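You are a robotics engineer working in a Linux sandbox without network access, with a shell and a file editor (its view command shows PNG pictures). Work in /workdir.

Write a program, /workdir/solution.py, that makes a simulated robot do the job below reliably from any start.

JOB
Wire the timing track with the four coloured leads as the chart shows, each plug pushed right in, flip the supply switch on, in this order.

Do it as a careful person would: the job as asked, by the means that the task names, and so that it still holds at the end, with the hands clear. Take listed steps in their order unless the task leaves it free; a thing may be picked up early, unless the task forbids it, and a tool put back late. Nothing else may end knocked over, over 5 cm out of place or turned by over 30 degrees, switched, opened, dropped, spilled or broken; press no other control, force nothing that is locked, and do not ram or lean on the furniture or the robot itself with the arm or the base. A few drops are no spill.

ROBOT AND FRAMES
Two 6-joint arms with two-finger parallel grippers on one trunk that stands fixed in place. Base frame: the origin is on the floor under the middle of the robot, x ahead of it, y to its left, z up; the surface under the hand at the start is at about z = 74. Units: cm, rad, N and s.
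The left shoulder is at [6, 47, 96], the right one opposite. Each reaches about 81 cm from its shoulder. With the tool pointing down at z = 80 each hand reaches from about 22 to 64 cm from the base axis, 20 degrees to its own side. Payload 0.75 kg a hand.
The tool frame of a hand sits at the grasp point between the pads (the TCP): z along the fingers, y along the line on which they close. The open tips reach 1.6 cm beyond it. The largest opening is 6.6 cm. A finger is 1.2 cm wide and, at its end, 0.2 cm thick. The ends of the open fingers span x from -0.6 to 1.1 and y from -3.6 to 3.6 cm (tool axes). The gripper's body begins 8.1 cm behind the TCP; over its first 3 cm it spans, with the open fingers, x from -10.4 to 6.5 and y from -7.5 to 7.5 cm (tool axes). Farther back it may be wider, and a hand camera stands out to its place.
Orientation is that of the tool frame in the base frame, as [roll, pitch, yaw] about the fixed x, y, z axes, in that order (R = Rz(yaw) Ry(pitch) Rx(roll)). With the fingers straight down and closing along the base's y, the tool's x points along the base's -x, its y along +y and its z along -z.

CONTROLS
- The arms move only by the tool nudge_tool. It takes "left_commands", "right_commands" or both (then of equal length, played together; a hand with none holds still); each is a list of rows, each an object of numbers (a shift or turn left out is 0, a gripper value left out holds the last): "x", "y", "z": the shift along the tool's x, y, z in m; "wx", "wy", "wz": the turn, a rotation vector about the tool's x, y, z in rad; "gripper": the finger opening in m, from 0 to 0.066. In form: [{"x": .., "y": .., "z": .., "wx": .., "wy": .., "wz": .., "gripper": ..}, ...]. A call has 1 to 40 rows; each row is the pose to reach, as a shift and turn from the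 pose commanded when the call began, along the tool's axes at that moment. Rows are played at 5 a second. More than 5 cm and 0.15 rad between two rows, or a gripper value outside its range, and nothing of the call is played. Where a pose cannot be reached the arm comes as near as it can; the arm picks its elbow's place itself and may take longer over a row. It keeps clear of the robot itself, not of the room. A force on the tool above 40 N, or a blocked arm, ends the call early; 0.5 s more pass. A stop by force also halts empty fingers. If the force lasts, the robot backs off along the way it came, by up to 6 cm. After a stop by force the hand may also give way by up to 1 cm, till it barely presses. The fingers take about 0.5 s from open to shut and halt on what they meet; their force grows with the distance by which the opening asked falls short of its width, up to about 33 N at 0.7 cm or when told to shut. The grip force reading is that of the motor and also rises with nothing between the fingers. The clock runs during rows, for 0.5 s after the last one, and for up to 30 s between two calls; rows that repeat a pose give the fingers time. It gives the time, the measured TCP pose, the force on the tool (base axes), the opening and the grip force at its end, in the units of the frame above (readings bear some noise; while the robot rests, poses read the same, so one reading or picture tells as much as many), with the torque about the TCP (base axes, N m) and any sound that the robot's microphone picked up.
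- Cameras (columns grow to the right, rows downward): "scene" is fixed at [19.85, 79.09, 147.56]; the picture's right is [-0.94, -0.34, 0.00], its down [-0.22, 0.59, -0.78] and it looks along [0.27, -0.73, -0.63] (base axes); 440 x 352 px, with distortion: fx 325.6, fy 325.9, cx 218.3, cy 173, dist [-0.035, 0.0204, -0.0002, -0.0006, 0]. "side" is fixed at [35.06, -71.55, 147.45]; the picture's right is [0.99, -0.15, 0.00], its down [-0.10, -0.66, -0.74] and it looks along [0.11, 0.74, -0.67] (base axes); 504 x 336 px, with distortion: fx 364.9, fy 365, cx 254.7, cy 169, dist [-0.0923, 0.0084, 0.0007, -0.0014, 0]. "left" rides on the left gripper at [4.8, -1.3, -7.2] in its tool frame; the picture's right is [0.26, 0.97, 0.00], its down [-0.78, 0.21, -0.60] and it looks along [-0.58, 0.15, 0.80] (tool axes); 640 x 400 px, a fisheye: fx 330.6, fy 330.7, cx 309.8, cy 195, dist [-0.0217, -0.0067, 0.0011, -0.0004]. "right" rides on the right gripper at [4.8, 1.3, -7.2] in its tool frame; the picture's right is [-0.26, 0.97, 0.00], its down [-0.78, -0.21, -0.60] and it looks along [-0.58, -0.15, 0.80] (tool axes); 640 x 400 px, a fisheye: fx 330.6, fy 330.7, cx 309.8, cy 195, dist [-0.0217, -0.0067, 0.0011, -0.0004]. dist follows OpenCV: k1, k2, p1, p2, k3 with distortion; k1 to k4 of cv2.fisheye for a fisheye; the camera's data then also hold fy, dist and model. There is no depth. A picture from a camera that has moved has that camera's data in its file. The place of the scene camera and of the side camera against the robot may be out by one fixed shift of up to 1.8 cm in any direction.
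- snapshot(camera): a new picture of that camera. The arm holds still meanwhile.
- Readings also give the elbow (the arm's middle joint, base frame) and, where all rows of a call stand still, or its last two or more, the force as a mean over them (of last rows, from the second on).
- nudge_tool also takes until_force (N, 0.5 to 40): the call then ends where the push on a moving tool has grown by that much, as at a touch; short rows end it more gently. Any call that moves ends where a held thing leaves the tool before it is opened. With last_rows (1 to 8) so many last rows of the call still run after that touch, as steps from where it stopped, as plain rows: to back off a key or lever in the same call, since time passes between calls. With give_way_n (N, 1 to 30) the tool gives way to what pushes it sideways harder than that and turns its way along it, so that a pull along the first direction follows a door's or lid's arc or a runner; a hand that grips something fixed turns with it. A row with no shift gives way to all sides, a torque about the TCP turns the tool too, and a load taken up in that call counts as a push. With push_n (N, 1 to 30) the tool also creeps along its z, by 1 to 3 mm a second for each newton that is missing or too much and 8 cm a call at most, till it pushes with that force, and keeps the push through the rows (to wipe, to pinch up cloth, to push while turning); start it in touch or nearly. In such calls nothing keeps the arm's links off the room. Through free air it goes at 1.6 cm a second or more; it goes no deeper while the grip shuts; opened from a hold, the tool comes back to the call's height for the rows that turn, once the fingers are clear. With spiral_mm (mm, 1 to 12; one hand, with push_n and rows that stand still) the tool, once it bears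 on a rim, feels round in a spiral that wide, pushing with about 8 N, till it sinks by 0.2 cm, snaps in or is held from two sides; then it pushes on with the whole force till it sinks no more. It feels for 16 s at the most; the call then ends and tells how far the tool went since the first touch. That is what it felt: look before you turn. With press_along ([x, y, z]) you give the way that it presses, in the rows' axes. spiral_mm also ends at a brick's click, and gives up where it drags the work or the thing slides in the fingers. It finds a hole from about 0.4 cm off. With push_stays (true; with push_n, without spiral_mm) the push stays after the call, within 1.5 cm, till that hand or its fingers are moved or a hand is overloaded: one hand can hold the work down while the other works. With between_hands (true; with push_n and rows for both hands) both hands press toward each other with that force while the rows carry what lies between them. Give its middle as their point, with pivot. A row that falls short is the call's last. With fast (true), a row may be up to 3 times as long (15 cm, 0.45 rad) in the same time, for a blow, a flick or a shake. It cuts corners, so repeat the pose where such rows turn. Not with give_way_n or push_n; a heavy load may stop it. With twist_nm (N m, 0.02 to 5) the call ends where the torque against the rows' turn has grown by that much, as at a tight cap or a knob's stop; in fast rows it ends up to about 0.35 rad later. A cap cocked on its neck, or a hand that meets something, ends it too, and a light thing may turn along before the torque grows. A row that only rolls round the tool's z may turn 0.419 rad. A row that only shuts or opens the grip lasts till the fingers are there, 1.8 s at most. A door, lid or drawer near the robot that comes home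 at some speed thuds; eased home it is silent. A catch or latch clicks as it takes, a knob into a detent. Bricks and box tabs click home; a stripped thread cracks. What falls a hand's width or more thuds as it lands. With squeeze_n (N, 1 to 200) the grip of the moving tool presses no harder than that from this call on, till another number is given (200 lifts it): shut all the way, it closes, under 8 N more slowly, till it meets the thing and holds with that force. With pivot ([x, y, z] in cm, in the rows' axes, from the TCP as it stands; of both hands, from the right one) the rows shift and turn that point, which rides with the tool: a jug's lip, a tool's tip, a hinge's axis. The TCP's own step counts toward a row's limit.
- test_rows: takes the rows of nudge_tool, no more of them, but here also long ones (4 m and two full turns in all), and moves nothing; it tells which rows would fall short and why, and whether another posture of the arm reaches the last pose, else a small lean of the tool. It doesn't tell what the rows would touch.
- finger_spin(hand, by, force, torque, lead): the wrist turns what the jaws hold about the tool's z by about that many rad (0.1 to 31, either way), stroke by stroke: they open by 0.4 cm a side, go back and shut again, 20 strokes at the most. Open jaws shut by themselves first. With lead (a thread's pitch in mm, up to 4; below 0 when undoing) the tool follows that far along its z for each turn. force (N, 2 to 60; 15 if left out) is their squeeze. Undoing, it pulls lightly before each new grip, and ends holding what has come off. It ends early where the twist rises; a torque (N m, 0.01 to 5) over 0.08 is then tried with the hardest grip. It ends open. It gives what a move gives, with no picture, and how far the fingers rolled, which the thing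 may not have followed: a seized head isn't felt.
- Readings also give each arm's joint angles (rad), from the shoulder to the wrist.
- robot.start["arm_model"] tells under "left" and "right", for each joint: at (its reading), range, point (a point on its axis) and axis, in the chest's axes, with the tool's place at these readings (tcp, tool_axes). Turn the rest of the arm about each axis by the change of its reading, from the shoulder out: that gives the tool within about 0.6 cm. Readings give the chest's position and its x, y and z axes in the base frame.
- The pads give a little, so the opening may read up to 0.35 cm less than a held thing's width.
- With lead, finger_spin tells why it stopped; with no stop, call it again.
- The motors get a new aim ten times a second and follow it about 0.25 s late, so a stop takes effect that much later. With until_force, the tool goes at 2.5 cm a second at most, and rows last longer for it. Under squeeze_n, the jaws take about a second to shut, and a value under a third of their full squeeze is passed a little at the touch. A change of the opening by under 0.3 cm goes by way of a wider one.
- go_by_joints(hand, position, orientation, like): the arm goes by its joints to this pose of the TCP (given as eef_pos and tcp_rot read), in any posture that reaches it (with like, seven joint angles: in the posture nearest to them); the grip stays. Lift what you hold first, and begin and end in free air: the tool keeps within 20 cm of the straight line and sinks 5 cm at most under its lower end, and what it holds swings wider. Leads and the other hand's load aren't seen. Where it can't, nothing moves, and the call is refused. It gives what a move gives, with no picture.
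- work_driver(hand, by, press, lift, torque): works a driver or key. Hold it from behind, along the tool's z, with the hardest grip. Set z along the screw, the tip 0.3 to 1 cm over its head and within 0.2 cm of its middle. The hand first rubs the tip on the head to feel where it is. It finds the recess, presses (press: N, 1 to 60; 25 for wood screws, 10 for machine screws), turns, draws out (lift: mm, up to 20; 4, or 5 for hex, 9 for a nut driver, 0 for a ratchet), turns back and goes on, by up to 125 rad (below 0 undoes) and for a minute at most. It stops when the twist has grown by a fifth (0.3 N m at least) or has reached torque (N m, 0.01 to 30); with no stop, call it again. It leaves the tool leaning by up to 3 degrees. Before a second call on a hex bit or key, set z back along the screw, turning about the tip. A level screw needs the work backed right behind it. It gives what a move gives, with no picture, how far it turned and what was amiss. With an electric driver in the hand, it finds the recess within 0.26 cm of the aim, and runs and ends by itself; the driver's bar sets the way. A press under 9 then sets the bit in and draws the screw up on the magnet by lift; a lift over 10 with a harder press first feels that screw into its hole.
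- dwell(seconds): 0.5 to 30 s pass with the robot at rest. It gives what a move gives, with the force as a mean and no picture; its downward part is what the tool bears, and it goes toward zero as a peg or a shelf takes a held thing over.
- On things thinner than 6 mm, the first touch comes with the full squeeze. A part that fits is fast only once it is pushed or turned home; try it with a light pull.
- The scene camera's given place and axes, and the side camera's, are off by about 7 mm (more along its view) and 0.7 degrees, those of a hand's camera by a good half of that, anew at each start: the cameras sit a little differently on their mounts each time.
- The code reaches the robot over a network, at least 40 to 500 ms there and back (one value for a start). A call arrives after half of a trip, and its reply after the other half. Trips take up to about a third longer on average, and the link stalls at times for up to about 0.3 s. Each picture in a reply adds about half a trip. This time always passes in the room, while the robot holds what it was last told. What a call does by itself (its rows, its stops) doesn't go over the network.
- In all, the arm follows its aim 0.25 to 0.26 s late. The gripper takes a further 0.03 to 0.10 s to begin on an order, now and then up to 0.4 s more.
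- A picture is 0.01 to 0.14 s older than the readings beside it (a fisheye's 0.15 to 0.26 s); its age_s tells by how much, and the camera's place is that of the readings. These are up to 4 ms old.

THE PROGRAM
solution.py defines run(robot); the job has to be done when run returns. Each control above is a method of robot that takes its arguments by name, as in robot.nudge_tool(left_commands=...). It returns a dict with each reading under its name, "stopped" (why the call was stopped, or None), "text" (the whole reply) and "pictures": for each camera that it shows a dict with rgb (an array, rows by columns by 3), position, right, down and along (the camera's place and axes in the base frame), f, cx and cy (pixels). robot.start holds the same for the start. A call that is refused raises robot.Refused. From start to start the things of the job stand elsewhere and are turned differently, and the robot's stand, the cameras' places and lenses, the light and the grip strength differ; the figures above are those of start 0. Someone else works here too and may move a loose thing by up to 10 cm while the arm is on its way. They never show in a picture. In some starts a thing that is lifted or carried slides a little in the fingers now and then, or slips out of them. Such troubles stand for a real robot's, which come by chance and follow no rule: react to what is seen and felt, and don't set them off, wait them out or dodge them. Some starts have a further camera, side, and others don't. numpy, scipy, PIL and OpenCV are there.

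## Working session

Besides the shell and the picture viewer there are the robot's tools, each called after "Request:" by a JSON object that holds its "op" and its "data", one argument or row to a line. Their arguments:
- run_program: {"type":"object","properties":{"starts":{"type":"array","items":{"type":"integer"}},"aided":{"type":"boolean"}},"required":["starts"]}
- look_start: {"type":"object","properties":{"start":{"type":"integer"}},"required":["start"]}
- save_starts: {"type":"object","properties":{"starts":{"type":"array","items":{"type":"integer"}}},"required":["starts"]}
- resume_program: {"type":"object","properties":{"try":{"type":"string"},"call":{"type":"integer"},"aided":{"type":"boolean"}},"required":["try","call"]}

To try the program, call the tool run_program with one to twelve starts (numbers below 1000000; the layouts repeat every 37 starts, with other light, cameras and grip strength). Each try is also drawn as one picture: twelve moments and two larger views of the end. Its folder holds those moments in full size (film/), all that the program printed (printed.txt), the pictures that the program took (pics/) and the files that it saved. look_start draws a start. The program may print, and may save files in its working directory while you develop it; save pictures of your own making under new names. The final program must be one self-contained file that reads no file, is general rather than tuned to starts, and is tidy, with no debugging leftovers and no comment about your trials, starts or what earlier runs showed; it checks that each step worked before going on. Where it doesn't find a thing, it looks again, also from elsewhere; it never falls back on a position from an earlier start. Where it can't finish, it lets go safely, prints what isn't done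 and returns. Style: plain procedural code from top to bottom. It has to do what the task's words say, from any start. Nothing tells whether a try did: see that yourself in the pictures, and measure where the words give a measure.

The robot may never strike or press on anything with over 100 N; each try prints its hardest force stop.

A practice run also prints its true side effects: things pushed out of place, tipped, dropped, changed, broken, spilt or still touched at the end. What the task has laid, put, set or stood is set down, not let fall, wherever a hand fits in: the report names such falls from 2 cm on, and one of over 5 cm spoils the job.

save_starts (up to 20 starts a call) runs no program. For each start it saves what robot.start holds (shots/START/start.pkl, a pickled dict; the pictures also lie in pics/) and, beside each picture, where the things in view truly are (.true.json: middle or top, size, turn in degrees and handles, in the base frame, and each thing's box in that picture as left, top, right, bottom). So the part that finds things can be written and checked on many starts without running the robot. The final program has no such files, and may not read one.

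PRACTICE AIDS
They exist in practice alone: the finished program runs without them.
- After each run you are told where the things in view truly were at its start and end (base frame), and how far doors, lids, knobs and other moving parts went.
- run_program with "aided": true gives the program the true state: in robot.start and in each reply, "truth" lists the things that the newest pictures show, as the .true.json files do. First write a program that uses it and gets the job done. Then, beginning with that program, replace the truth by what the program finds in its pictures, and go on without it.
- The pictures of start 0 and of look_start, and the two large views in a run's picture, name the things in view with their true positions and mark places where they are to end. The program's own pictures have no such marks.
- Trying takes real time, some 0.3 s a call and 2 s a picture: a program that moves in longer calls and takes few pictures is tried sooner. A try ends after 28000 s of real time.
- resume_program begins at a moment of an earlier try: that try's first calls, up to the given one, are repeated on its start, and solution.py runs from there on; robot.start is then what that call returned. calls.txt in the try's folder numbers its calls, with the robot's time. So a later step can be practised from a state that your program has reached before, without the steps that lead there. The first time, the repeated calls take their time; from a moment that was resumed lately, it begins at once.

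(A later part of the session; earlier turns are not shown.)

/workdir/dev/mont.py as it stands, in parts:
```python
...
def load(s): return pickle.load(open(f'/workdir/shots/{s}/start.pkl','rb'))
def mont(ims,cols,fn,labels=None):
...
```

View /workdir/view/a.png

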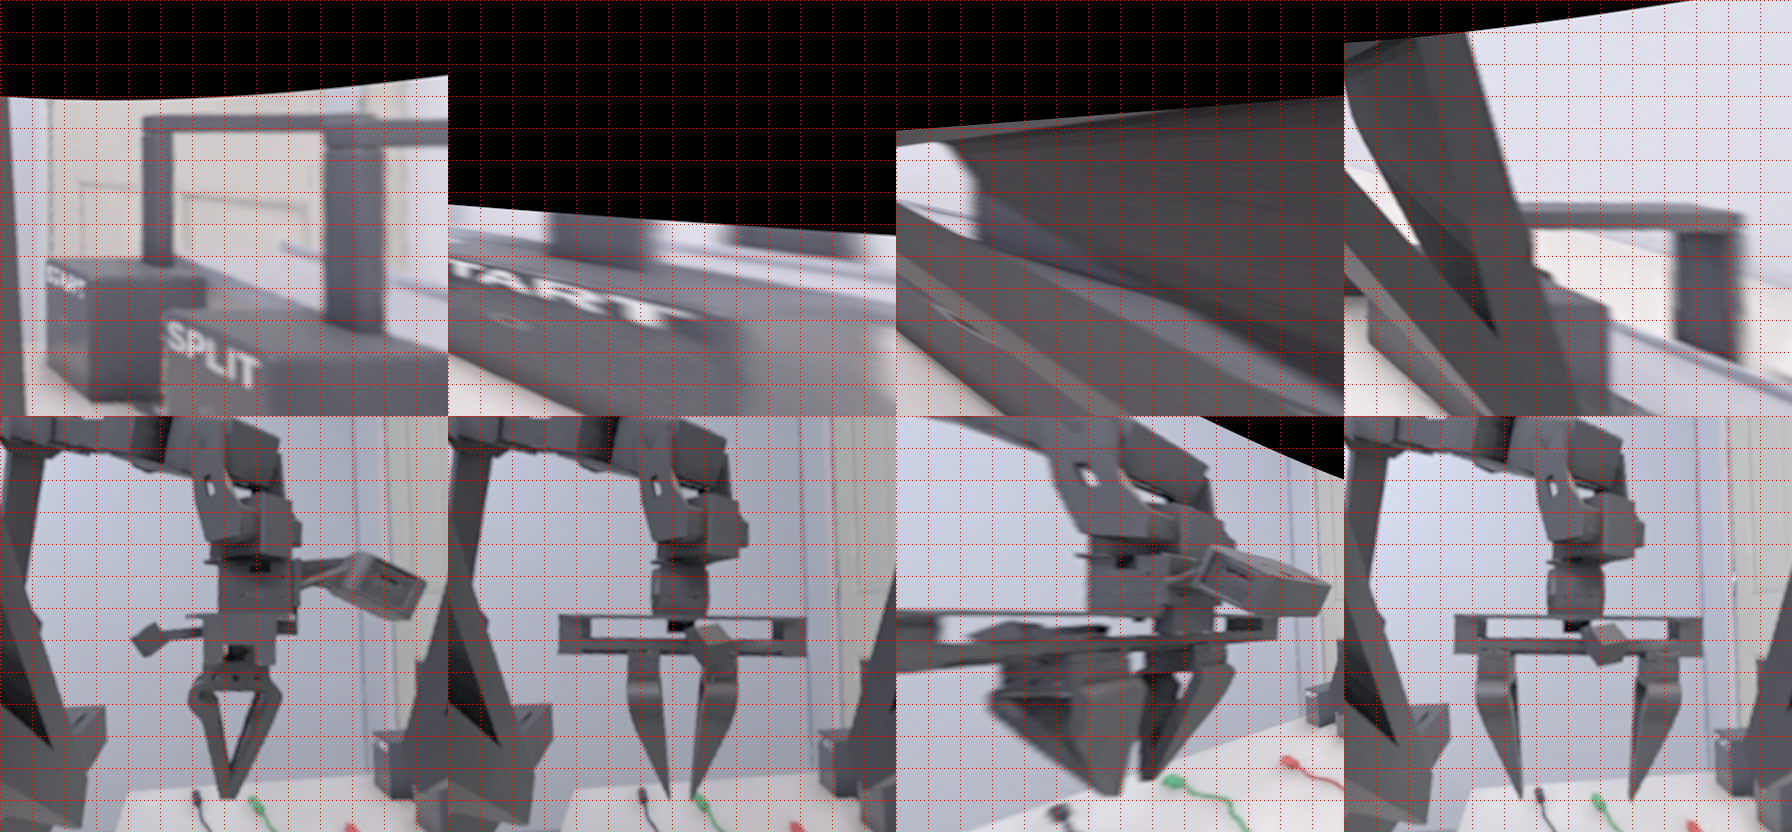

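```bash
cd /workdir; df -h . | tail -1; mkdir -p src; cat > src/a_model.py <<'E'
"""Wire the timing track as its chart shows, then switch the supply on.

Places are in cm, in the frame of the track's row of boxes: the origin lies on the table under
the supply's socket, x runs into the boxes, y along them to the left and z up. The hand cameras
find this frame from the print on the boxes, which also calibrates the arms as they work.
A plug's frame sits in the middle of its body's front face, with x along the pin.
"""
from types import SimpleNamespace

import cv2
import numpy as np
from numpy.linalg import inv, norm
from scipy import ndimage
from scipy.spatial.transform import Rotation

# ---------------------------------------------------------------- the things of the job

# Boxes: x of the front, y of the middle, width, height.
BOXES = {
    "START": (1.5, 50.4, 5.4, 7.3),
    "SPLIT": (1.5, 39.0, 5.4, 7.3),
    "timer": (0.0, 20.69, 19.6, 7.6),
    "supply": (0.0, 0.0, 8.7, 6.8),
    "FINISH": (1.5, -14.25, 5.4, 7.3),
}
# Sockets: box, y, radius of the hole.
SOCKETS = {
    "START": ("START", 50.4, 0.2),
    "SPLIT": ("SPLIT", 39.0, 0.2),
    "1": ("timer", 27.81, 0.2),
    "2": ("timer", 23.06, 0.2),
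    "3": ("timer", 18.32, 0.2),
    "DC IN": ("timer", 13.57, 0.3),
    "DC OUT": ("supply", 0.0, 0.3),
    "FINISH": ("FINISH", -14.25, 0.2),
}
SOCKET_Z = 3.8
# Print on the fronts: box, text, y of its middle, z of its base line, height of a capital.
LABELS = [
    ("START", "START", 50.41, 5.82, 0.985),
    ("SPLIT", "SPLIT", 39.0, 5.76, 1.121),
    ("timer", "Skelvane", 25.39, 6.04, 1.098),
    ("timer", "LAP", 19.5, 6.04, 1.083),
    ("timer", "TIMER", 15.05, 6.04, 1.083),
    ("timer", "1", 27.81, 1.09, 1.15),
    ("timer", "2", 23.07, 1.09, 1.13),
    ("timer", "3", 18.32, 1.09, 1.13),
    ("timer", "DC IN", 13.58, 1.245, 0.835),
    ("supply", "12 V SUPPLY", 0.01, 5.425, 0.82),
    ("supply", "DC OUT", 0.01, 1.355, 0.586),
    ("FINISH", "FINISH", -14.23, 5.83, 0.971),
]
# The print's letters, 40 units high: width, and the strokes' middle lines.
GLYPHS = {
    " ": (16, ""),
    "1": (32, "8,32 18,37 17,3|8,3 26,3"),
    "2": (32, "6,32 12,37 21,37 26,32 24,24 8,9 5,3 26,3"),
    "3": (32, "6,32 11,37 21,37 26,30 21,23 15,21 22,19 26,12 23,5 13,3 6,8"),
    "A": (42, "6,3 21,39 36,3|12,14 30,13"),
    "C": (42, "35,31 31,36 21,37 10,34 6,20 10,7 21,2 31,5 35,10"),
    "D": (42, "8,3 8,37 24,36 33,31 36,18 32,7 20,3 8,3"),
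    "E": (39, "32,37 8,36 8,3 33,3|8,20 30,20"),
    "F": (36, "8,3 8,36 30,37|8,18 29,18"),
    "H": (42, "8,3 8,37|34,2 34,37|7,21 35,21"),
    "I": (16, "8,3 8,37"),
    "L": (36, "8,37 8,3 30,3"),
    "M": (48, "7,3 9,38 24,4 39,38 41,3"),
    "N": (42, "7,3 8,38 33,2 34,37"),
    "O": (45, "22,38 10,33 6,19 10,7 22,2 34,6 40,19 35,33 22,38"),
    "P": (39, "8,3 8,37 26,36 33,32 32,22 26,17 8,17"),
    "R": (42, "8,3 8,36 26,37 34,33 35,26 29,19 8,18|24,18 35,2"),
    "S": (39, "31,33 26,37 16,37 10,35 7,29 10,24 31,17 33,11 30,5 22,2 13,3 6,8"),
    "T": (36, "4,37 31,37|18,37 18,3"),
    "U": (42, "8,37 8,11 12,5 21,2 29,5 34,10 34,37"),
    "V": (39, "6,37 20,1 34,37"),
    "Y": (39, "6,38 19,17 32,38|20,19 19,3"),
    "a": (32, "8,25 16,29 24,25 26,4 29,3|24,17 7,14 6,5 13,2 24,8"),
    "e": (32, "6,16 27,17 23,26 16,28 9,25 5,16 9,5 17,2 24,5"),
    "k": (32, "8,38 7,3|24,27 9,12|17,17 26,3"),
    "l": (16, "8,38 8,3"),
    "n": (36, "8,28 8,3|9,23 19,28 26,27 28,21 28,3"),
    "v": (32, "5,27 16,1 27,28"),
}
KERNING = {"TA": -5, "LY": -6}
PRINT_SCALE = 25  # pixels a cm in the drawings of the fronts

PLUG_RADIUS, BODY_LENGTH, SLEEVE_LENGTH = 0.6, 3.0, 0.9
# Pins: length, radius.
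PINS = {"green": (1.4, 0.175), "yellow": (1.4, 0.175), "red": (1.4, 0.175), "black": (0.95, 0.275)}

# ---------------------------------------------------------------- the robot's hands

MOVING_JOINTS = [0, 1, 3, 4, 5, 6]
# Points of a finger in tool axes, with y counted outward from half the opening.
FINGER_TIP = np.array([0.49, 0.0, 1.55])
FINGER_EDGES = np.array([
    [[-1.78, 0.47, -3.2], [-0.05, 0.0, 1.55]],
    [[-0.05, 0.0, 1.55], [1.03, 0.0, 1.55]],
    [[0.9, 0.24, 1.59], [1.59, 1.65, -1.78]],
])
FINGER_PARTS = [
    np.array([[-0.05, 0.0, 1.55], [1.03, 0.0, 1.55], [-0.05, 0.15, 1.55], [1.0, 0.15, 1.55],
              [-2.45, 0.65, -5.05], [-2.45, 2.7, -5.05], [2.2, 0.52, -3.75], [2.1, 2.45, -3.75]]),
    np.array([[x, y, z] for y in (0.62, 2.8) for x, z in (
        (2.2, -3.75), (2.85, -4.55), (2.98, -5.0), (2.85, -5.5), (2.2, -8.0), (-2.45, -8.0), (-2.45, -5.05))]),
]


class GiveUp(Exception):
    """A step can't be done."""


# ---------------------------------------------------------------- poses

def turn(vector):
    return cv2.Rodrigues(np.asarray(vector, float))[0]


def rigid(position=(0, 0, 0), rotation=(0, 0, 0)):
    """A 4 x 4 pose from a position and a rotation vector or matrix."""
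    pose = np.eye(4)
    pose[:3, :3] = turn(rotation) if np.ndim(rotation) == 1 else Rotation.from_matrix(rotation).as_matrix()
    pose[:3, 3] = position
    return pose


def carry(pose, points):
    return np.asarray(points, float) @ pose[:3, :3].T + pose[:3, 3]


def nudged(pose, step):
    """The pose shifted by step[:3] and turned about its own origin by step[3:], in the outer axes."""
    out = pose.copy()
    out[:3, 3] += step[:3]
    if len(step) > 3:
        out[:3, :3] = turn(step[3:]) @ pose[:3, :3]
    return out


def step_between(start, end):
    return np.r_[end[:3, 3] - start[:3, 3], Rotation.from_matrix(end[:3, :3] @ start[:3, :3].T).as_rotvec()]


def cross_matrix(v):
    return np.cross(np.eye(3), v)


def wrapped(angle):
    return (angle + np.pi) % (2 * np.pi) - np.pi


def tool_pose(tip, yaw=0.0, tilt=0.0, roll=0.0):
    """The tool with the fingertips at tip, facing along yaw, the fingers tilted ahead and rolled about that way."""
    axes = turn([0, 0, yaw]) @ turn([roll, 0, 0]) @ turn([0, np.pi - tilt, 0])
    return rigid(tip - axes @ FINGER_TIP, axes)


def facing(tool):
    return np.arctan2(-tool[1, 0], -tool[0, 0])


def heading(plug):
    return np.arctan2(plug[1, 0], plug[0, 0])


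def socket_place(name):
    box, y, _ = SOCKETS[name]
    return np.array([BOXES[box][0], y, SOCKET_Z])


E
cat > src/b_arm.py <<'E'
# ---------------------------------------------------------------- arms

OFFSET_SPREAD = np.radians([1.2, 1.0, 1.2, 3.0, 3.0, 4.0])
PLAY_SPREAD = np.array([0.2, 0.2, 0.2, 0.01, 0.01, 0.01])


def set_up(robot):
    """All that is known about the robot and the table.

    cell.state holds the place and turn of the boxes in the base frame and, for each arm, the offsets
    of its joint readings and the play that is left over at the tool; cell.cov is its covariance.
    """
    cell = SimpleNamespace(robot=robot, hands=[], state=np.zeros(28), fronts=draw_fronts())
    cell.cov = np.diag(np.r_[2.0, 2.0, 0.7, 0.02, OFFSET_SPREAD, PLAY_SPREAD, OFFSET_SPREAD, PLAY_SPREAD] ** 2)
    chest = rigid(robot.start["chest position"], np.transpose(robot.start["chest axes"]))
    for name, side, slot in (("left", 1, 4), ("right", -1, 16)):
        model = robot.start["arm_model"][name]
        at, limits, points, axes = (np.array(model[key])[MOVING_JOINTS] for key in ("at", "range", "point", "axis"))
        cell.hands.append(SimpleNamespace(
            name=name, side=side, offsets=slice(slot, slot + 6), play=slice(slot + 6, slot + 12),
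            at=at, limits=limits, points=carry(chest, points),
            axes=axes / norm(axes, axis=1)[:, None] @ chest[:3, :3].T,
            home=chest @ rigid(model["tcp"], np.transpose(model["tool_axes"])), read=None, load=None))
    take_readings(cell, robot.start)
    for hand in cell.hands:
        hand.aim = hand.read
        hand.mount = inv(hand.read) @ given_pose(robot.start["pictures"][hand.name])
    return cell


def take_readings(cell, reply):
    """Notes the readings. What is known of an arm's play fades as the arm moves."""
    for hand in cell.hands:
        turned = Rotation.from_euler("xyz", reply[hand.name + "_tcp_rot"]).as_matrix()
        read = rigid(reply[hand.name + "_eef_pos"], turned)
        if hand.read is not None:
            step = step_between(hand.read, read)
            kept = np.exp(-norm(step[:3]) / 30 - norm(step[3:]))
            cell.state[hand.play] *= kept
            cell.cov[hand.play] *= kept
            cell.cov[:, hand.play] *= kept
            cell.cov[hand.play, hand.play] += (1 - kept ** 2) * np.diag(PLAY_SPREAD ** 2)
        hand.read = read
        hand.joints = np.array(reply[hand.name + "_joint angles"])[MOVING_JOINTS]
        hand.width = reply[hand.name + "_gripper_width"]
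        hand.force = np.array(reply[hand.name + "_contact_force"])


def forward(hand, joints):
    """The tool's pose in the base frame at these joint angles, and the joints' axes and points."""
    rotation, shift, axes, points = np.eye(3), np.zeros(3), [], []
    for axis, point, angle in zip(hand.axes, hand.points, joints - hand.at):
        axes.append(rotation @ axis)
        points.append(rotation @ point + shift)
        rotation = rotation @ turn(axis * angle)
        shift = points[-1] - rotation @ point
    pose = rigid(shift)
    pose[:3, :3] = rotation
    return pose @ hand.home, np.array(axes), np.array(points)


def solve_joints(hand, pose, joints):
    """The joint angles nearest to the given ones for a pose in the base frame, or None."""
    for _ in range(40):
        now, axes, points = forward(hand, joints)
        weight = np.array([1, 1, 1, 20, 20, 20])
        error = step_between(now, pose) * weight
        if norm(error) < 1e-3:
            return joints
        jacobian = np.c_[np.cross(axes, now[:3, 3] - points), axes].T * weight[:, None]
        step = np.linalg.solve(jacobian.T @ jacobian + 0.05 * np.eye(6), jacobian.T @ error)
        joints = joints + step * min(1.0, 0.35 / abs(step).max())
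    return None


def boxes_in_base(state):
    return rigid(state[:3], [0, 0, state[3]])


def true_tool(cell, hand, state=None):
    """Where the tool truly is."""
    state = cell.state if state is None else state
    pose = forward(hand, hand.joints + state[hand.offsets])[0] @ inv(forward(hand, hand.joints)[0]) @ hand.read
    return nudged(inv(boxes_in_base(state)) @ pose, state[hand.play])


def posture(cell, hand, tool):
    """The joint readings, elbow up and wrist bent down, at which the tool truly has this pose, or None."""
    pose = boxes_in_base(cell.state) @ nudged(tool, -cell.state[hand.play])
    reach = pose[:3, 3] - hand.points[1]
    seed = np.array([-hand.side * np.arctan2(reach[1], reach[0]), 0.6, 1.7, 0.0, 0.85, 0.0])
    start, axes, _ = forward(hand, seed)
    seed[5] = wrapped(facing(pose) - facing(start)) * np.sign(axes[5, 2])
    joints = solve_joints(hand, pose, seed)
    return None if joints is None else wrapped(joints - cell.state[hand.offsets])


def ease(cell, hand, tool):
    """How far (rad) the arm is from a joint's stop, a straight elbow or a straight wrist; below 0 it's too near."""
    joints = posture(cell, hand, tool)
    if joints is None:
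        return -1.0
    to_stop = np.minimum(joints - hand.limits[:, 0], hand.limits[:, 1] - joints).min()
    return min(to_stop - 0.05, (joints[2] - 0.5) / 2, joints[4] - 0.15, 1.9 - abs(joints[3]))


def aim_for(cell, hand, tool):
    """The pose to command for a true one."""
    joints = posture(cell, hand, tool)
    return boxes_in_base(cell.state) @ tool if joints is None else forward(hand, joints)[0]


def play(cell, hand, aims, opening=None, **options):
    """Commands these poses in turn."""
    for first in range(0, len(aims), 40):
        rows = []
        for aim in aims[first:first + 40]:
            step = step_between(np.eye(4), inv(hand.aim) @ aim) / [100, 100, 100, 1, 1, 1]
            rows.append(dict(zip(("x", "y", "z", "wx", "wy", "wz"), map(float, step))))
            if opening is not None:
                rows[-1]["gripper"] = min(float(opening) / 100, 0.066)
        reply = cell.robot.nudge_tool(**{hand.name + "_commands": rows}, **options)
        hand.aim = aim
        take_readings(cell, reply)
        if reply["stopped"]:
            hand.aim = hand.read
            break
    return reply


def line(start, end, stride=3.0, swing=None):
    """Poses on the straight way between two, turning about the vertical by swing (else the short way)."""
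    if swing is None:
        swing = wrapped(facing(end) - facing(start))
    rest = step_between(start, nudged(end, [0, 0, 0, 0, 0, -swing]))
    count = int(np.ceil(max(norm(rest[:3]) / stride, (abs(swing) + norm(rest[3:])) / 0.14, 1)))
    return [nudged(nudged(start, rest * part), [0, 0, 0, 0, 0, swing * part])
            for part in np.arange(1, count + 1) / count]


def move(cell, hand, *tools, stride=3.0, opening=None, rest=1, **options):
    """Goes through these true poses on straight lines, turning the way that the wrist allows."""
    aims, joints = [hand.aim], hand.joints
    for tool in tools:
        aim, goal = aim_for(cell, hand, tool), posture(cell, hand, tool)
        swing = wrapped(facing(aim) - facing(aims[-1]))
        if goal is not None:
            by_joints = forward(hand, (joints + goal) / 2)[1][:, 2] @ (goal - joints)
            swing = by_joints + wrapped(swing - by_joints)
            joints = goal
        aims += line(aims[-1], aim, stride, swing)
    return play(cell, hand, aims[1:] + aims[-1:] * rest, opening, **options)


def correct(cell, hand, step, stride=0.5, rest=1, **options):
    """Changes the commanded pose by a small shift and turn, given in the boxes' axes."""
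    axes = boxes_in_base(cell.state)[:3, :3]
    aims = line(hand.aim, nudged(hand.aim, (np.reshape(step, (-1, 3)) @ axes.T).ravel()), stride)
    return play(cell, hand, aims + aims[-1:] * rest, **options)


def set_opening(cell, hand, opening):
    return play(cell, hand, [hand.aim] * 3, opening)


E
cat > src/c_see.py <<'E'
# ---------------------------------------------------------------- pictures

def given_pose(picture):
    return rigid(picture["position"], np.transpose([picture["right"], picture["down"], picture["along"]]))


def project(view, points, pose=None):
    """Pixels of points, seen from the view's own pose or another."""
    x, y, z = np.moveaxis(carry(inv(view.pose if pose is None else pose), points), -1, 0)
    lens = view.lens
    k = lens.get("dist", np.zeros(5))
    if lens.get("model") == "fisheye":
        radius = np.hypot(x, y) + 1e-9
        angle = np.arctan2(radius, z)
        square = np.minimum(angle, 1.5) ** 2
        scale = angle * (1 + square * (k[0] + square * (k[1] + square * (k[2] + square * k[3])))) / radius
    else:
        z = np.maximum(z, 1e-3)
        square = np.minimum((x * x + y * y) / z ** 2, 1.5)
        scale = (1 + square * (k[0] + square * (k[1] + square * k[4]))) / z
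    return np.stack([lens["f"] * scale * x + lens["cx"], lens.get("fy", lens["f"]) * scale * y + lens["cy"]], -1)


def sample(image, pixels, outside=0):
    """The image's values at pixels, given as rows by columns by 2."""
    pixels = np.clip(pixels, -1e4, 1e4).astype(np.float32)
    return cv2.remap(image.astype(np.float32, copy=False), pixels, None, cv2.INTER_LINEAR, borderValue=outside)


def shadow(view, solids, pose=None, margin=0):
    """The mask of the pixels that convex solids, given by their corners, cover."""
    mask = np.zeros(view.grey.shape, np.uint8)
    for corners in solids:
        parts = np.linspace(0, 0.5, 4)[:, None, None, None]
        points = corners[None, :, None] * parts + corners[None, None] * (1 - parts)
        pixels = np.clip(project(view, points.reshape(-1, 3), pose), -2000, 2000)
        cv2.fillConvexPoly(mask, cv2.convexHull(np.round(pixels * 8).astype(np.int32)), 1, shift=3)
    return grown(mask, margin)


def grown(mask, margin):
    disc = cv2.getStructuringElement(cv2.MORPH_ELLIPSE, (2 * margin + 1, 2 * margin + 1))
    return cv2.dilate(mask.astype(np.uint8), disc) > 0


def finger_points(points, side, width):
    return (points + [0, width / 2, 0]) * [1, side, 1]


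def make_view(picture, pose):
    rgb = picture["rgb"].astype(np.float32)
    lens = {key: value for key, value in picture.items() if key != "rgb"}
    return SimpleNamespace(rgb=rgb, grey=cv2.cvtColor(rgb, cv2.COLOR_RGB2GRAY), lens=lens, pose=pose)


def look(cell, hand):
    """A new picture of the hand's camera, with the pixels that its nearer finger and both fingers hide."""
    picture = cell.robot.snapshot(camera=hand.name)["pictures"][hand.name]
    view = make_view(picture, true_tool(cell, hand) @ hand.mount)
    mask_fingers(view, hand)
    return view


def mask_fingers(view, hand):
    near, far = (shadow(view, [finger_points(part, side, hand.width) for part in FINGER_PARTS], hand.mount, 2)
                 for side in (-hand.side, hand.side))
    rows, columns = np.indices(view.grey.shape)
    rim = np.hypot(columns - view.lens["cx"], rows - view.lens["cy"]) > 0.98 * view.lens["f"]
    view.near_finger, view.hidden = near, near | far | rim


def find_edges(image, pixels, normals, reach):
    """Along each normal: how far away the image falls most steeply, and how steeply (per pixel).

    In a colour image, the fall is that from the colour at the inner end to the one at the outer end.
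    """
    steps = np.arange(-reach - 1, reach + 1.01, 0.25)
    profiles = sample(image, pixels[:, None] + steps[:, None] * normals[:, None])
    if profiles.ndim == 3:
        contrast = profiles[:, :4].mean(1) - profiles[:, -4:].mean(1)
        profiles = np.einsum("nsc,nc->ns", profiles, contrast / (norm(contrast, axis=1)[:, None] + 1e-6))
    fall = -4 * ndimage.gaussian_filter1d(profiles, 2.5, axis=1, order=1, mode="nearest")[:, 3:-3]
    best = fall.argmax(1)
    inside = (best > 0) & (best < fall.shape[1] - 1)
    return steps[3:-3][best], fall.max(1) * inside


def fit_edges(pixels_at, guess, spread, found, normals, weights, tolerance):
    """The parameters, near zero within spread, that lay pixels_at(parameters) on the edges found."""
    for _ in range(4):
        pixels = pixels_at(guess)
        misses = ((found - pixels) * normals).sum(1)
        jacobian = np.stack([((pixels_at(guess + 1e-4 * unit) - pixels) * normals).sum(1) / 1e-4
                             for unit in np.eye(len(guess))], 1)
        trust = weights / (tolerance ** 2 * (1 + (misses / tolerance) ** 2 / 2) ** 2)
        information = jacobian.T * trust @ jacobian + np.diag(spread ** -2.0)
        guess = guess + np.linalg.solve(information, jacobian.T @ (trust * misses) - guess / spread ** 2)
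    return guess, misses


def calibrate_mount(hand, view):
    """Finds how the camera sits on the hand from the outline of the open fingers. Tells whether that worked."""
    points, ahead = [], []
    for side in (1, -1):
        for (start, end), count in zip(finger_points(FINGER_EDGES, side, hand.width), (16, 5, 16)):
            points.append(np.linspace(start, end, count + 2)[1:-1])
            ahead.append(points[-1] + 1e-3 * side * (end - start))
    points, ahead = np.vstack(points), np.vstack(ahead)

    def pixels_at(step, where=points):
        return project(view, where, nudged(hand.mount, step))

    def normals_at(step):
        along = pixels_at(step, ahead) - pixels_at(step)
        return along[:, ::-1] * [1, -1] / norm(along, axis=1)[:, None]

    soft = cv2.GaussianBlur(np.minimum(view.grey, 140), (0, 0), 2)
    shifts = np.mgrid[-1:1.01:0.125, -1:1.01:0.125, -1.2:1.21:0.2].reshape(3, -1).T
    pixels, normals = project(view, points - shifts[:, None], hand.mount), normals_at(np.zeros(6))
    contrast = sample(soft, pixels + 4 * normals) - sample(soft, pixels - 4 * normals)
    step = np.r_[shifts[contrast.mean(1).argmax()], 0, 0, 0]
    spread = np.array([0.4, 0.4, 0.4, 0.004, 0.004, 0.004])
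    for reach in (7, 3, 2):
        pixels, normals = pixels_at(step), normals_at(step)
        away, steepness = find_edges(-view.grey, pixels, normals, reach)
        step, misses = fit_edges(pixels_at, step, spread, pixels + away[:, None] * normals, normals,
                                 steepness > 6, reach / 4)
    if np.mean((steepness > 6) & (abs(misses) < 0.8)) < 0.75:
        return False
    hand.mount = nudged(hand.mount, step)
    return True


# ---------------------------------------------------------------- finding the boxes

def lay_out(text):
    """The letters of a text as lists of strokes, about the middle of its base line, one unit high."""
    letters, x = [], 0
    for index, letter in enumerate(text):
        width, strokes = GLYPHS[letter]
        if strokes:
            letters.append([np.array([point.split(",") for point in stroke.split()], float) + [x, 0]
                            for stroke in strokes.split("|")])
        x += width + KERNING.get(text[index:index + 2], 0)
    return [[(stroke - [x / 2, 0]) / 40 for stroke in strokes] for strokes in letters]


def draw_fronts():
    """For each box a drawing of its front, and the marks on it (letters and sockets) to look for."""
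    fronts, fine, border = [], 4 * PRINT_SCALE, 3.0
    for box, (x, middle, width, height) in BOXES.items():
        corner = np.array([middle + width / 2 + border, height + border])
        size = np.round(np.array([width + 2 * border, height + 2 * border]) * PRINT_SCALE).astype(int)
        ink = np.zeros(4 * size[::-1], np.uint8)
        marks = []
        for _, text, y, z, tall in (label for label in LABELS if label[0] == box):
            for strokes in lay_out(text):
                strokes = [stroke * [-tall, tall] + [y, z] for stroke in strokes]
                lines = [np.round(((corner - stroke) * fine + 1.5) * 8).astype(np.int32) for stroke in strokes]
                cv2.polylines(ink, lines, False, 255, round(0.18 * tall * fine), shift=3)
                ends = np.vstack(strokes)
                marks.append((np.r_[x, (ends.min(0) + ends.max(0)) / 2], None))
        drawing = ink.astype(np.float32) / 255
        z, y = corner[::-1, None, None] - (np.indices(drawing.shape) - 1.5) / fine
        for name, (owner, place, radius) in SOCKETS.items():
            if owner == box:
                distance = np.hypot(y - place, z - SOCKET_Z)
                ring, hole = (0.1, -0.5) if box in ("timer", "supply") else (0.45, -0.1)
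                drawing[distance < radius + 0.11] = ring
                drawing[distance < radius] = hole
                marks.append((socket_place(name), name))
        plain = (abs(y - middle) < width / 2 - 0.25) & (z > 0.3) & (z < height - 0.2)
        fronts.append(SimpleNamespace(
            corner=np.r_[x, corner], marks=marks, plain=plain[::4, ::4],
            drawing=cv2.resize(drawing, None, fx=0.25, fy=0.25, interpolation=cv2.INTER_AREA)))
    return fronts


def match_mark(view, hidden, front, place, socket, doubt):
    """Looks for a mark as far around its place as the doubt about the camera's pose asks.

    Gives its shift on the front, the noise of that, and how the shift depends on the camera's pose.
    """
    ray = place - view.pose[:3, 3]
    grain = norm(ray) / view.lens["f"] * np.hypot(1, ray[1:] / ray[0])
    if ray[0] < 0.45 * norm(ray) or grain.max() > (0.12 if socket else 0.17):
        return None
    jacobian = np.c_[-ray[1:] / ray[0], np.eye(2)] @ np.c_[-np.eye(3), cross_matrix(ray)]
    search = np.clip(3.5 * np.sqrt(np.diag(jacobian @ doubt @ jacobian.T).max()), 0.25, 7.0)
    if socket and search > 1.5:
        return None
    half = [0.56, 0.56] if socket else [np.clip(1.5 * search, 0.64, 2.0), 0.8]
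    (wide, tall), reach = np.round(np.array(half) * PRINT_SCALE).astype(int), int(search * PRINT_SCALE)
    column, row = np.round((front.corner - place)[1:] * PRINT_SCALE).astype(int)
    skip = 2 if search > 1.5 else 1
    reach -= reach % skip
    rows, columns = np.mgrid[row - tall - reach:row + tall + reach + 1:skip,
                             column - wide - reach:column + wide + reach + 1:skip]
    if not -100 < project(view, place)[0] < view.grey.shape[1] + 100:
        return None
    pixels = project(view, front.corner - np.dstack([0 * rows, columns, rows]) / PRINT_SCALE)
    seen = (sample(hidden, pixels, 1) < 0.01).astype(np.float32)
    if not seen.any():
        return None
    blur = np.maximum(0.9 * grain * PRINT_SCALE, skip - 0.4)
    window = np.s_[row - tall:row + tall + 1:skip, column - wide:column + wide + 1:skip]
    pattern = cv2.GaussianBlur(front.drawing, (0, 0), sigmaX=blur[0], sigmaY=blur[1])[window]
    scores = masked_correlation(sample(view.grey, pixels), seen, pattern, front.plain[window].astype(np.float32))
    v, u = np.unravel_index(scores.argmax(), scores.shape)
    near = scores[max(v - 1, 0):v + 2, max(u - 1, 0):u + 2]
    if scores[v, u] < 0.7 or near.shape != (3, 3) or near.min() == 0:
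        return None
    mixed = (near[0, 2] + near[2, 0] - near[0, 0] - near[2, 2]) / 4
    bend = np.array([[2 * near[1, 1] - near[1, 0] - near[1, 2], mixed],
                     [mixed, 2 * near[1, 1] - near[0, 1] - near[2, 1]]])
    if np.linalg.eigvalsh(bend)[0] < 0.002:
        return None
    peak = np.array([u, v]) + np.linalg.solve(bend, [near[1, 2] - near[1, 0], near[2, 1] - near[0, 1]]) / 2
    noise = np.diag((0.006 if socket else 0.015) ** 2 + (0.15 * grain) ** 2 + (0.02 * search) ** 2)
    noise += 0.15 * (1 - scores[v, u]) * inv(bend) * (skip / PRINT_SCALE) ** 2
    return SimpleNamespace(shift=(reach - peak * skip) / PRINT_SCALE, noise=noise, jacobian=jacobian,
                           score=scores[v, u], socket=socket, place=place)


def masked_correlation(image, seen, pattern, valid):
    """Normalised correlation over the pixels that count in both; 0 where too little of the pattern is seen."""
    def total(a, b):
        return cv2.matchTemplate(a * seen, b * valid, cv2.TM_CCORR).astype(float)

    image = image - image[seen > 0].mean()
    count = np.maximum(total(seen, valid), 1)
    image_sum, pattern_sum = total(image, valid), total(seen, pattern)
    image_power = total(image ** 2, valid) - image_sum ** 2 / count
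    pattern_power = total(seen, pattern ** 2) - pattern_sum ** 2 / count
    product = total(image, pattern) - image_sum * pattern_sum / count
    enough = (pattern_power > 0.45 * valid.sum() * pattern[valid > 0].var()) & (image_power > 4 * count)
    return np.where(enough, product / np.sqrt(np.maximum(image_power * pattern_power, 1e-6)), 0)


def consensus(matches, step, doubt):
    """The change of the camera's pose that most matches agree on, its covariance, and these matches."""
    best = (np.zeros(6), doubt, [])
    matches = sorted(matches, key=lambda match: -match.score)
    for seed in matches[:8]:
        mean, cov, agreed = np.zeros(6), doubt, []
        for match in [seed] + [other for other in matches if other is not seed]:
            surprise = match.shift + match.jacobian @ (step - mean)
            weight = inv(match.jacobian @ cov @ match.jacobian.T + match.noise)
            if surprise @ weight @ surprise < 16:
                gain = cov @ match.jacobian.T @ weight
                mean, cov = mean + gain @ surprise, cov - gain @ match.jacobian @ cov
                agreed.append(match)
        if sum(match.score ** 4 for match in agreed) > sum(match.score ** 4 for match in best[2]):
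            best = (mean, cov, agreed)
    return best


def locate(cell, hand, view, covered=False):
    """Corrects the view's pose and the arm's calibration by the print in the picture. Gives the marks used."""
    expected = true_tool(cell, hand) @ hand.mount
    jacobian = np.stack([step_between(expected, true_tool(cell, hand, cell.state + 1e-4 * unit) @ hand.mount) / 1e-4
                         for unit in np.eye(len(cell.state))], 1)
    doubt = left = jacobian @ cell.cov @ jacobian.T
    hidden, step = (view.hidden | covered).astype(np.float32), np.zeros(6)
    for attempt in range(4):
        view.pose = nudged(expected, step)
        matches = [match_mark(view, hidden, front, place, socket, left)
                   for front in cell.fronts for place, socket in front.marks]
        before = step
        step, left, agreed = consensus([match for match in matches if match], step, doubt)
        if not agreed or (attempt and norm((step - before) * [1, 1, 1, 15, 15, 15]) < 0.1):
            break
    if len(agreed) < (2 if np.trace(doubt[:3, :3]) < 0.3 else 5):
        view.pose = expected
        return []
    gain = cell.cov @ jacobian.T @ inv(doubt)
    cell.state += gain @ step
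    cell.cov -= gain @ (doubt - left) @ gain.T
    cell.cov = (cell.cov + cell.cov.T) / 2
    view.pose = nudged(expected, step)
    cell.state[hand.play] += step_between(true_tool(cell, hand), view.pose @ inv(hand.mount))
    cell.cov[hand.play, hand.play] += np.diag((0.15 * PLAY_SPREAD) ** 2)
    return agreed


def find_timer(cell, pictures):
    """Sets the boxes' frame roughly, from the top of the teal timer in these pictures. Tells whether it's seen."""
    table = 74.0
    _, middle, width, height = BOXES["timer"]
    x, y = np.mgrid[25:95:0.5, -60:60:0.5]
    votes = np.zeros(x.shape, np.float32)
    for picture in pictures:
        view = make_view(picture, given_pose(picture))
        red, green, blue = np.moveaxis(cv2.GaussianBlur(view.rgb, (0, 0), 1), -1, 0)
        teal = (np.minimum(green, blue) - red > 0.25 * green + 4) & (abs(blue - green) < 0.3 * green) & (blue > 0.92 * green)
        votes += sample(teal, project(view, np.dstack([x, y, 0 * x + table + height - 1.5])))
    fit = cv2.blur(votes, (int(2 * width), 16))
    fit -= cv2.blur(votes, (int(2 * width) + 16, 32))
    best = np.unravel_index(fit.argmax(), fit.shape)
    cell.state[:3] = x[best] - 4.2, y[best] - middle, table
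    return fit[best] > 0.25


E
cat > dev/build.sh <<'E'
#!/bin/bash
# build.sh [tail files...]: lib.py = the program; solution.py = program + tails
cd /workdir; cat src/*.py > dev/lib.py; cat dev/lib.py > solution.py
for f in "$@"; do cat dev/$f >> solution.py; done
E
chmod +x dev/build.sh; dev/build.sh; cd dev; cat > t1.py <<'E'
from lib import *; from mont import *; import json,time
np.set_printoptions(precision=2,suppress=True,linewidth=200)
o=[]
for s in range(37):
    st=load(s); cell=set_up(SimpleNamespace(start=st))
    sw=[t for c in st['pictures'] for t in json.load(open(f'../shots/{s}/pics/000_{c}.true.json'))['things'] if 'switch' in t['name']][0]['centre']
    ok=find_timer(cell,[p for c,p in st['pictures'].items() if c!='side'])
    o.append([*(cell.state[:2]-[sw[0]-4.5,sw[1]]),ok,*[calibrate_mount(h,make_view(st['pictures'][h.name],None)) for h in cell.hands]])
o=np.array(o);print(o.mean(0),o.min(0),o.max(0))
st=load(0); cell=set_up(SimpleNamespace(start=st)); find_timer(cell,st['pictures'].values())
LL=[l for l in pickle.load(open('../runs/007_start0/log.pkl','rb')) if l[0]=='snap']
F=[l for l in LL if l[4]=='fing']
for h,l in zip(cell.hands,(F[0],F[6])): print(calibrate_mount(h,make_view(l[2]['pictures'][h.name],None)),h.mount[:3,3])
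L=[l for l in LL if l[4]=='rig']; L=[L[i] for i in (14,12,18,31,37,0,5,7,22,24)]+[l for l in pickle.load(open('../runs/006_start0/log.pkl','rb')) if l[0]=='snap' and l[4] in('front','near','nearhi')]
ims=[]
for l in L:
    h=cell.hands[l[1]=='right']; take_readings(cell,l[3]); cell.robot.snapshot=lambda camera:l[2]
    t=time.time(); v=look(cell,h); T0=true_tool(cell,h); m=locate(cell,h,v); d=step_between(T0,true_tool(cell,h))
    print(l[1][0],len(m),[x.socket for x in m if x.socket],'%.2f'%np.mean([x.score for x in m]),d[:3],np.degrees(d[3:]),cell.state[:4],np.degrees(cell.state[h.offsets]).round(1),'%.1fs'%(time.time()-t))
    im=v.rgb.astype(np.uint8); im[v.hidden^ndimage.binary_erosion(v.hidden)]=(255,255,0)
    for x in m: cv2.circle(im,tuple(np.round(project(v,x.place)).astype(int)),1,(255,0,0),-1)
    ims.append(im[::-1,::-1])
mont([ims[i] for i in (0,11,14)],3,'../view/a.png')
E
python3 t1.py
```

```text
/dev/vda        252G  1.8G   80G   3% /
[1.23 1.43 1.   1.   1.  ] [-2.3  -4.69  1.    1.    1.  ] [4.7  7.31 1.   1.   1.  ]
True [ 4.69 -1.65 -7.27]
True [ 4.65  1.07 -7.35]
l 18 ['2', '1'] 0.96 [ 1.2   3.75 -0.44] [ 1.38  2.47 -3.16] [ 54.44 -12.76  73.88   0.02] [-0.4  0.1  0.4  2.3  0.8 -4.2] 0.6s
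l 7 ['START'] 0.97 [-0.55 -0.17 -0.17] [ 0.04 -0.12 -0.16] [ 54.4  -12.44  74.06   0.01] [-0.7 -0.4  1.   2.2  0.7 -4.9] 0.1s
l 21 ['3', '1', '2'] 0.95 [ 0.04 -0.13  0.03] [-0.53 -0.11 -0.19] [ 54.43 -12.44  74.25   0.01] [-0.8 -0.6  0.7  2.6  0.9 -5.4] 0.2s
r 30 ['DC OUT', 'DC IN', '3'] 0.97 [-0.2   1.24  0.08] [ 0.4  -1.94  1.17] [ 54.49 -12.54  74.34   0.01] [ 1.3  0.3 -0.3 -1.9 -1.2  1.5] 0.4s
r 26 ['DC OUT', 'DC IN'] 0.96 [-0.08 -0.15  0.1 ] [-0.36 -0.42 -0.29] [ 54.5  -12.51  74.33   0.01] [ 1.4  0.3 -0.3 -2.3 -0.9  2. ] 0.2s
l 6 ['START'] 0.98 [-0.1  -0.03 -0.04] [0.1  0.03 0.02] [ 54.49 -12.5   74.32   0.01] [-0.8 -0.5  0.6  2.6  1.  -5.5] 0.1s
l 21 ['DC IN', '2', '3'] 0.97 [0.04 0.19 0.12] [-0.2  -0.05  0.09] [ 54.48 -12.48  74.31   0.01] [-0.8 -0.7  0.8  2.5  0.9 -5.3] 0.2s
l 13 ['2', '1'] 0.96 [-0.11  0.03 -0.03] [-0.27  0.03 -0.12] [ 54.49 -12.51  74.33   0.01] [-0.9 -0.7  0.7  2.6  0.9 -5.5] 0.1s
r 15 ['DC OUT'] 0.97 [-0.06  0.06  0.18] [-0.05  0.18  0.16] [ 54.46 -12.54  74.28   0.01] [ 1.5  0.2 -0.2 -2.3 -0.9  2. ] 0.2s
r 14 ['DC IN', '3'] 0.97 [ 0.02 -0.15 -0.02] [ 0.06 -0.29 -0.18] [ 54.56 -12.45  74.26   0.01] [ 1.4  0.3 -0.3 -2.5 -1.   2.1] 0.2s
l 3 ['START'] 0.97 [-0.05 -0.11 -0.1 ] [ 0.02  0.13 -0.11] [ 54.55 -12.43  74.29   0.01] [-0.9 -0.6  0.7  2.5  0.9 -5.4] 0.1s
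l 2 [] 0.98 [-0.09  0.01 -0.01] [-0.23 -0.08 -0.16] [ 54.55 -12.44  74.29   0.01] [-0.9 -0.6  0.7  2.6  0.9 -5.5] 0.1s
l 3 [] 0.98 [-0.02 -0.01 -0.02] [-0.08  0.02  0.08] [ 54.55 -12.44  74.3    0.01] [-0.9 -0.6  0.7  2.6  0.9 -5.5] 0.1s
r 6 ['FINISH'] 0.97 [-0.15  0.33  0.09] [0.1  0.29 0.24] [ 54.42 -12.57  74.29   0.01] [ 1.6  0.1 -0.1 -2.4 -0.8  2.2] 0.1s
r 13 ['DC OUT', 'FINISH'] 0.96 [-0.06  0.02 -0.06] [-0.29 -0.24 -0.3 ] [ 54.44 -12.56  74.28   0.01] [ 1.6  0.2 -0.1 -2.5 -0.8  2.4] 0.1s
r 14 ['DC OUT', 'FINISH'] 0.95 [-0.01 -0.    0.01] [-0.05 -0.01 -0.  ] [ 54.44 -12.56  74.28   0.01] [ 1.6  0.2 -0.1 -2.5 -0.8  2.4] 0.1s
```

View /workdir/view/a.png

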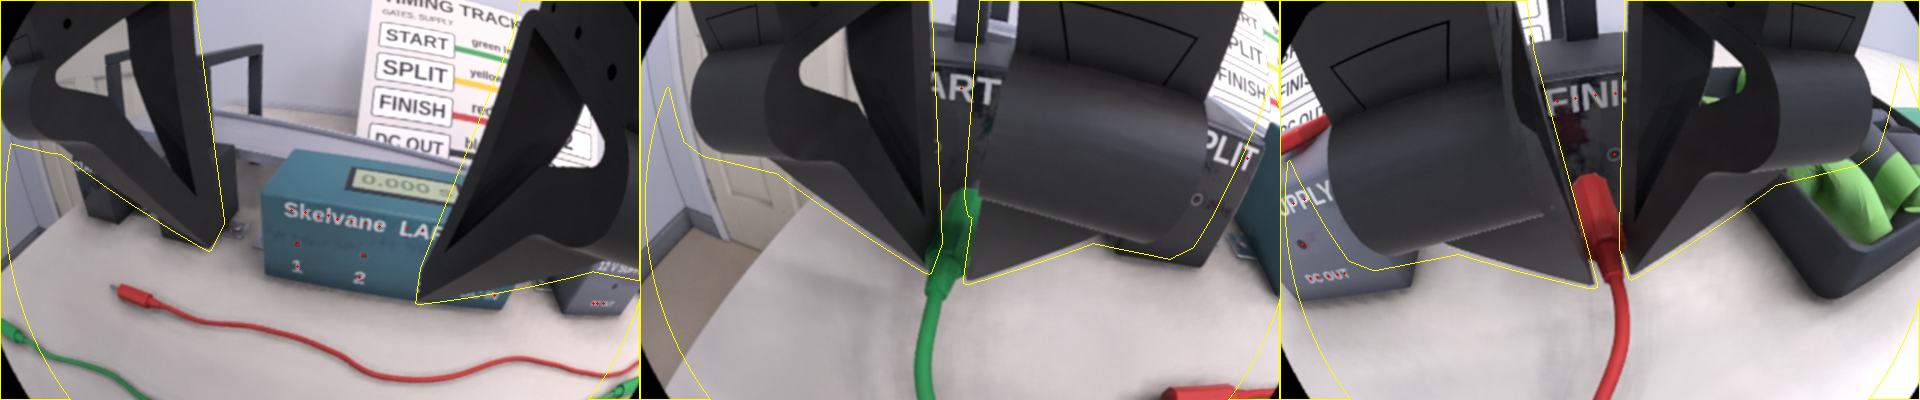

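```bash
cd /workdir/dev; cat > fing3.py <<'E'
import lib
from lib import *; from mont import *
from scipy.optimize import minimize
np.set_printoptions(precision=2,suppress=True,linewidth=200)
st=load(0); cell=set_up(SimpleNamespace(start=st))
F=[l for l in pickle.load(open('../runs/007_start0/log.pkl','rb')) if l[0]=='snap' and l[4]=='fing']
for h,l in zip(cell.hands,(F[0],F[6])): calibrate_mount(h,make_view(l[2]['pictures'][h.name],None))
V=[]
for i in (1,2,3,4,5,7,8,9,10,11):
    l=F[i];h=cell.hands[l[1]=='right']; v=make_view(l[2]['pictures'][h.name],None)
    bg=np.max([make_view(f[2]['pictures'][h.name],None).grey for f in F if f[1]==h.name],0)
    V.append((v,h,l[3][h.name+'_gripper_width'],v.grey<(bg+45)/2,bg>130))
def parts(p):
    y=lambda z:p[0]*(1.55-z); o=p[1]
    return [np.array([[-0.05,0,1.55],[1.03,0,1.55],[-0.05,.15,1.55],[1,.15,1.55],[-2.45,.65,-5.05],[-2.45,o,-5.05],[p[2],y(p[3]),p[3]],[p[4],p[5],-3.0],[p[2],o,p[3]]]),
      np.array([[x,yy,z] for x,z in ((p[2],p[3]),(p[6],p[7]),(p[8],p[9]),(p[10],p[11]),(p[12],-8),(-2.45,-8),(-2.45,-5.05)) for yy in (y(z),o)])]
def cost(p): return sum(((shadow(v,[finger_points(P,s,w) for P in parts(p) for s in (1,-1)],h.mount)!=m)&ok).sum() for v,h,w,m,ok in V)
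p=np.array([.1,2.6,2.2,-3.75,1.9,2.1,2.85,-4.55,2.98,-5,2.85,-5.5,2.2]); best=cost(p); print(best)
for st_ in (.2,.1,.1,.05,.05,.02,.02):
  for j in range(len(p)):
    for sg in (1,-1):
      while True:
        q=p.copy(); q[j]+=sg*st_*(.1 if j==0 else 1); c=cost(q)
        if c<best-3: best,p=c,q
        else: break
print(best,p.round(3).tolist())
lib.FINGER_PARTS[:]=parts(p); ims=[]
for l in [F[4],F[10]]+[l for l in pickle.load(open('../runs/006_start0/log.pkl','rb')) if l[0]=='snap' and l[4]=='up']:
    h=cell.hands[l[1]=='right']; v=make_view(l[2]['pictures'][h.name],None); w=l[3][h.name+'_gripper_width']; print(w)
    m=shadow(v,[finger_points(P,s,w) for P in parts(p) for s in (1,-1)],h.mount)
    im=v.rgb.astype(np.uint8); im[m^ndimage.binary_erosion(m)]=(255,255,0); ims.append(im[::-1,::-1][:300,80:560])
mont(ims,4,'../view/a.png')
E
time python3 fing3.py
```

```text
99479
41231 [0.108, 2.54, 1.9, -3.69, 1.85, 1.9, 2.72, -4.6, 2.89, -5.02, 2.61, -5.58, 1.23]
1.13
1.08
1.09
1.06
real	0m2.319s
user	0m2.271s
sys	0m0.228s
```

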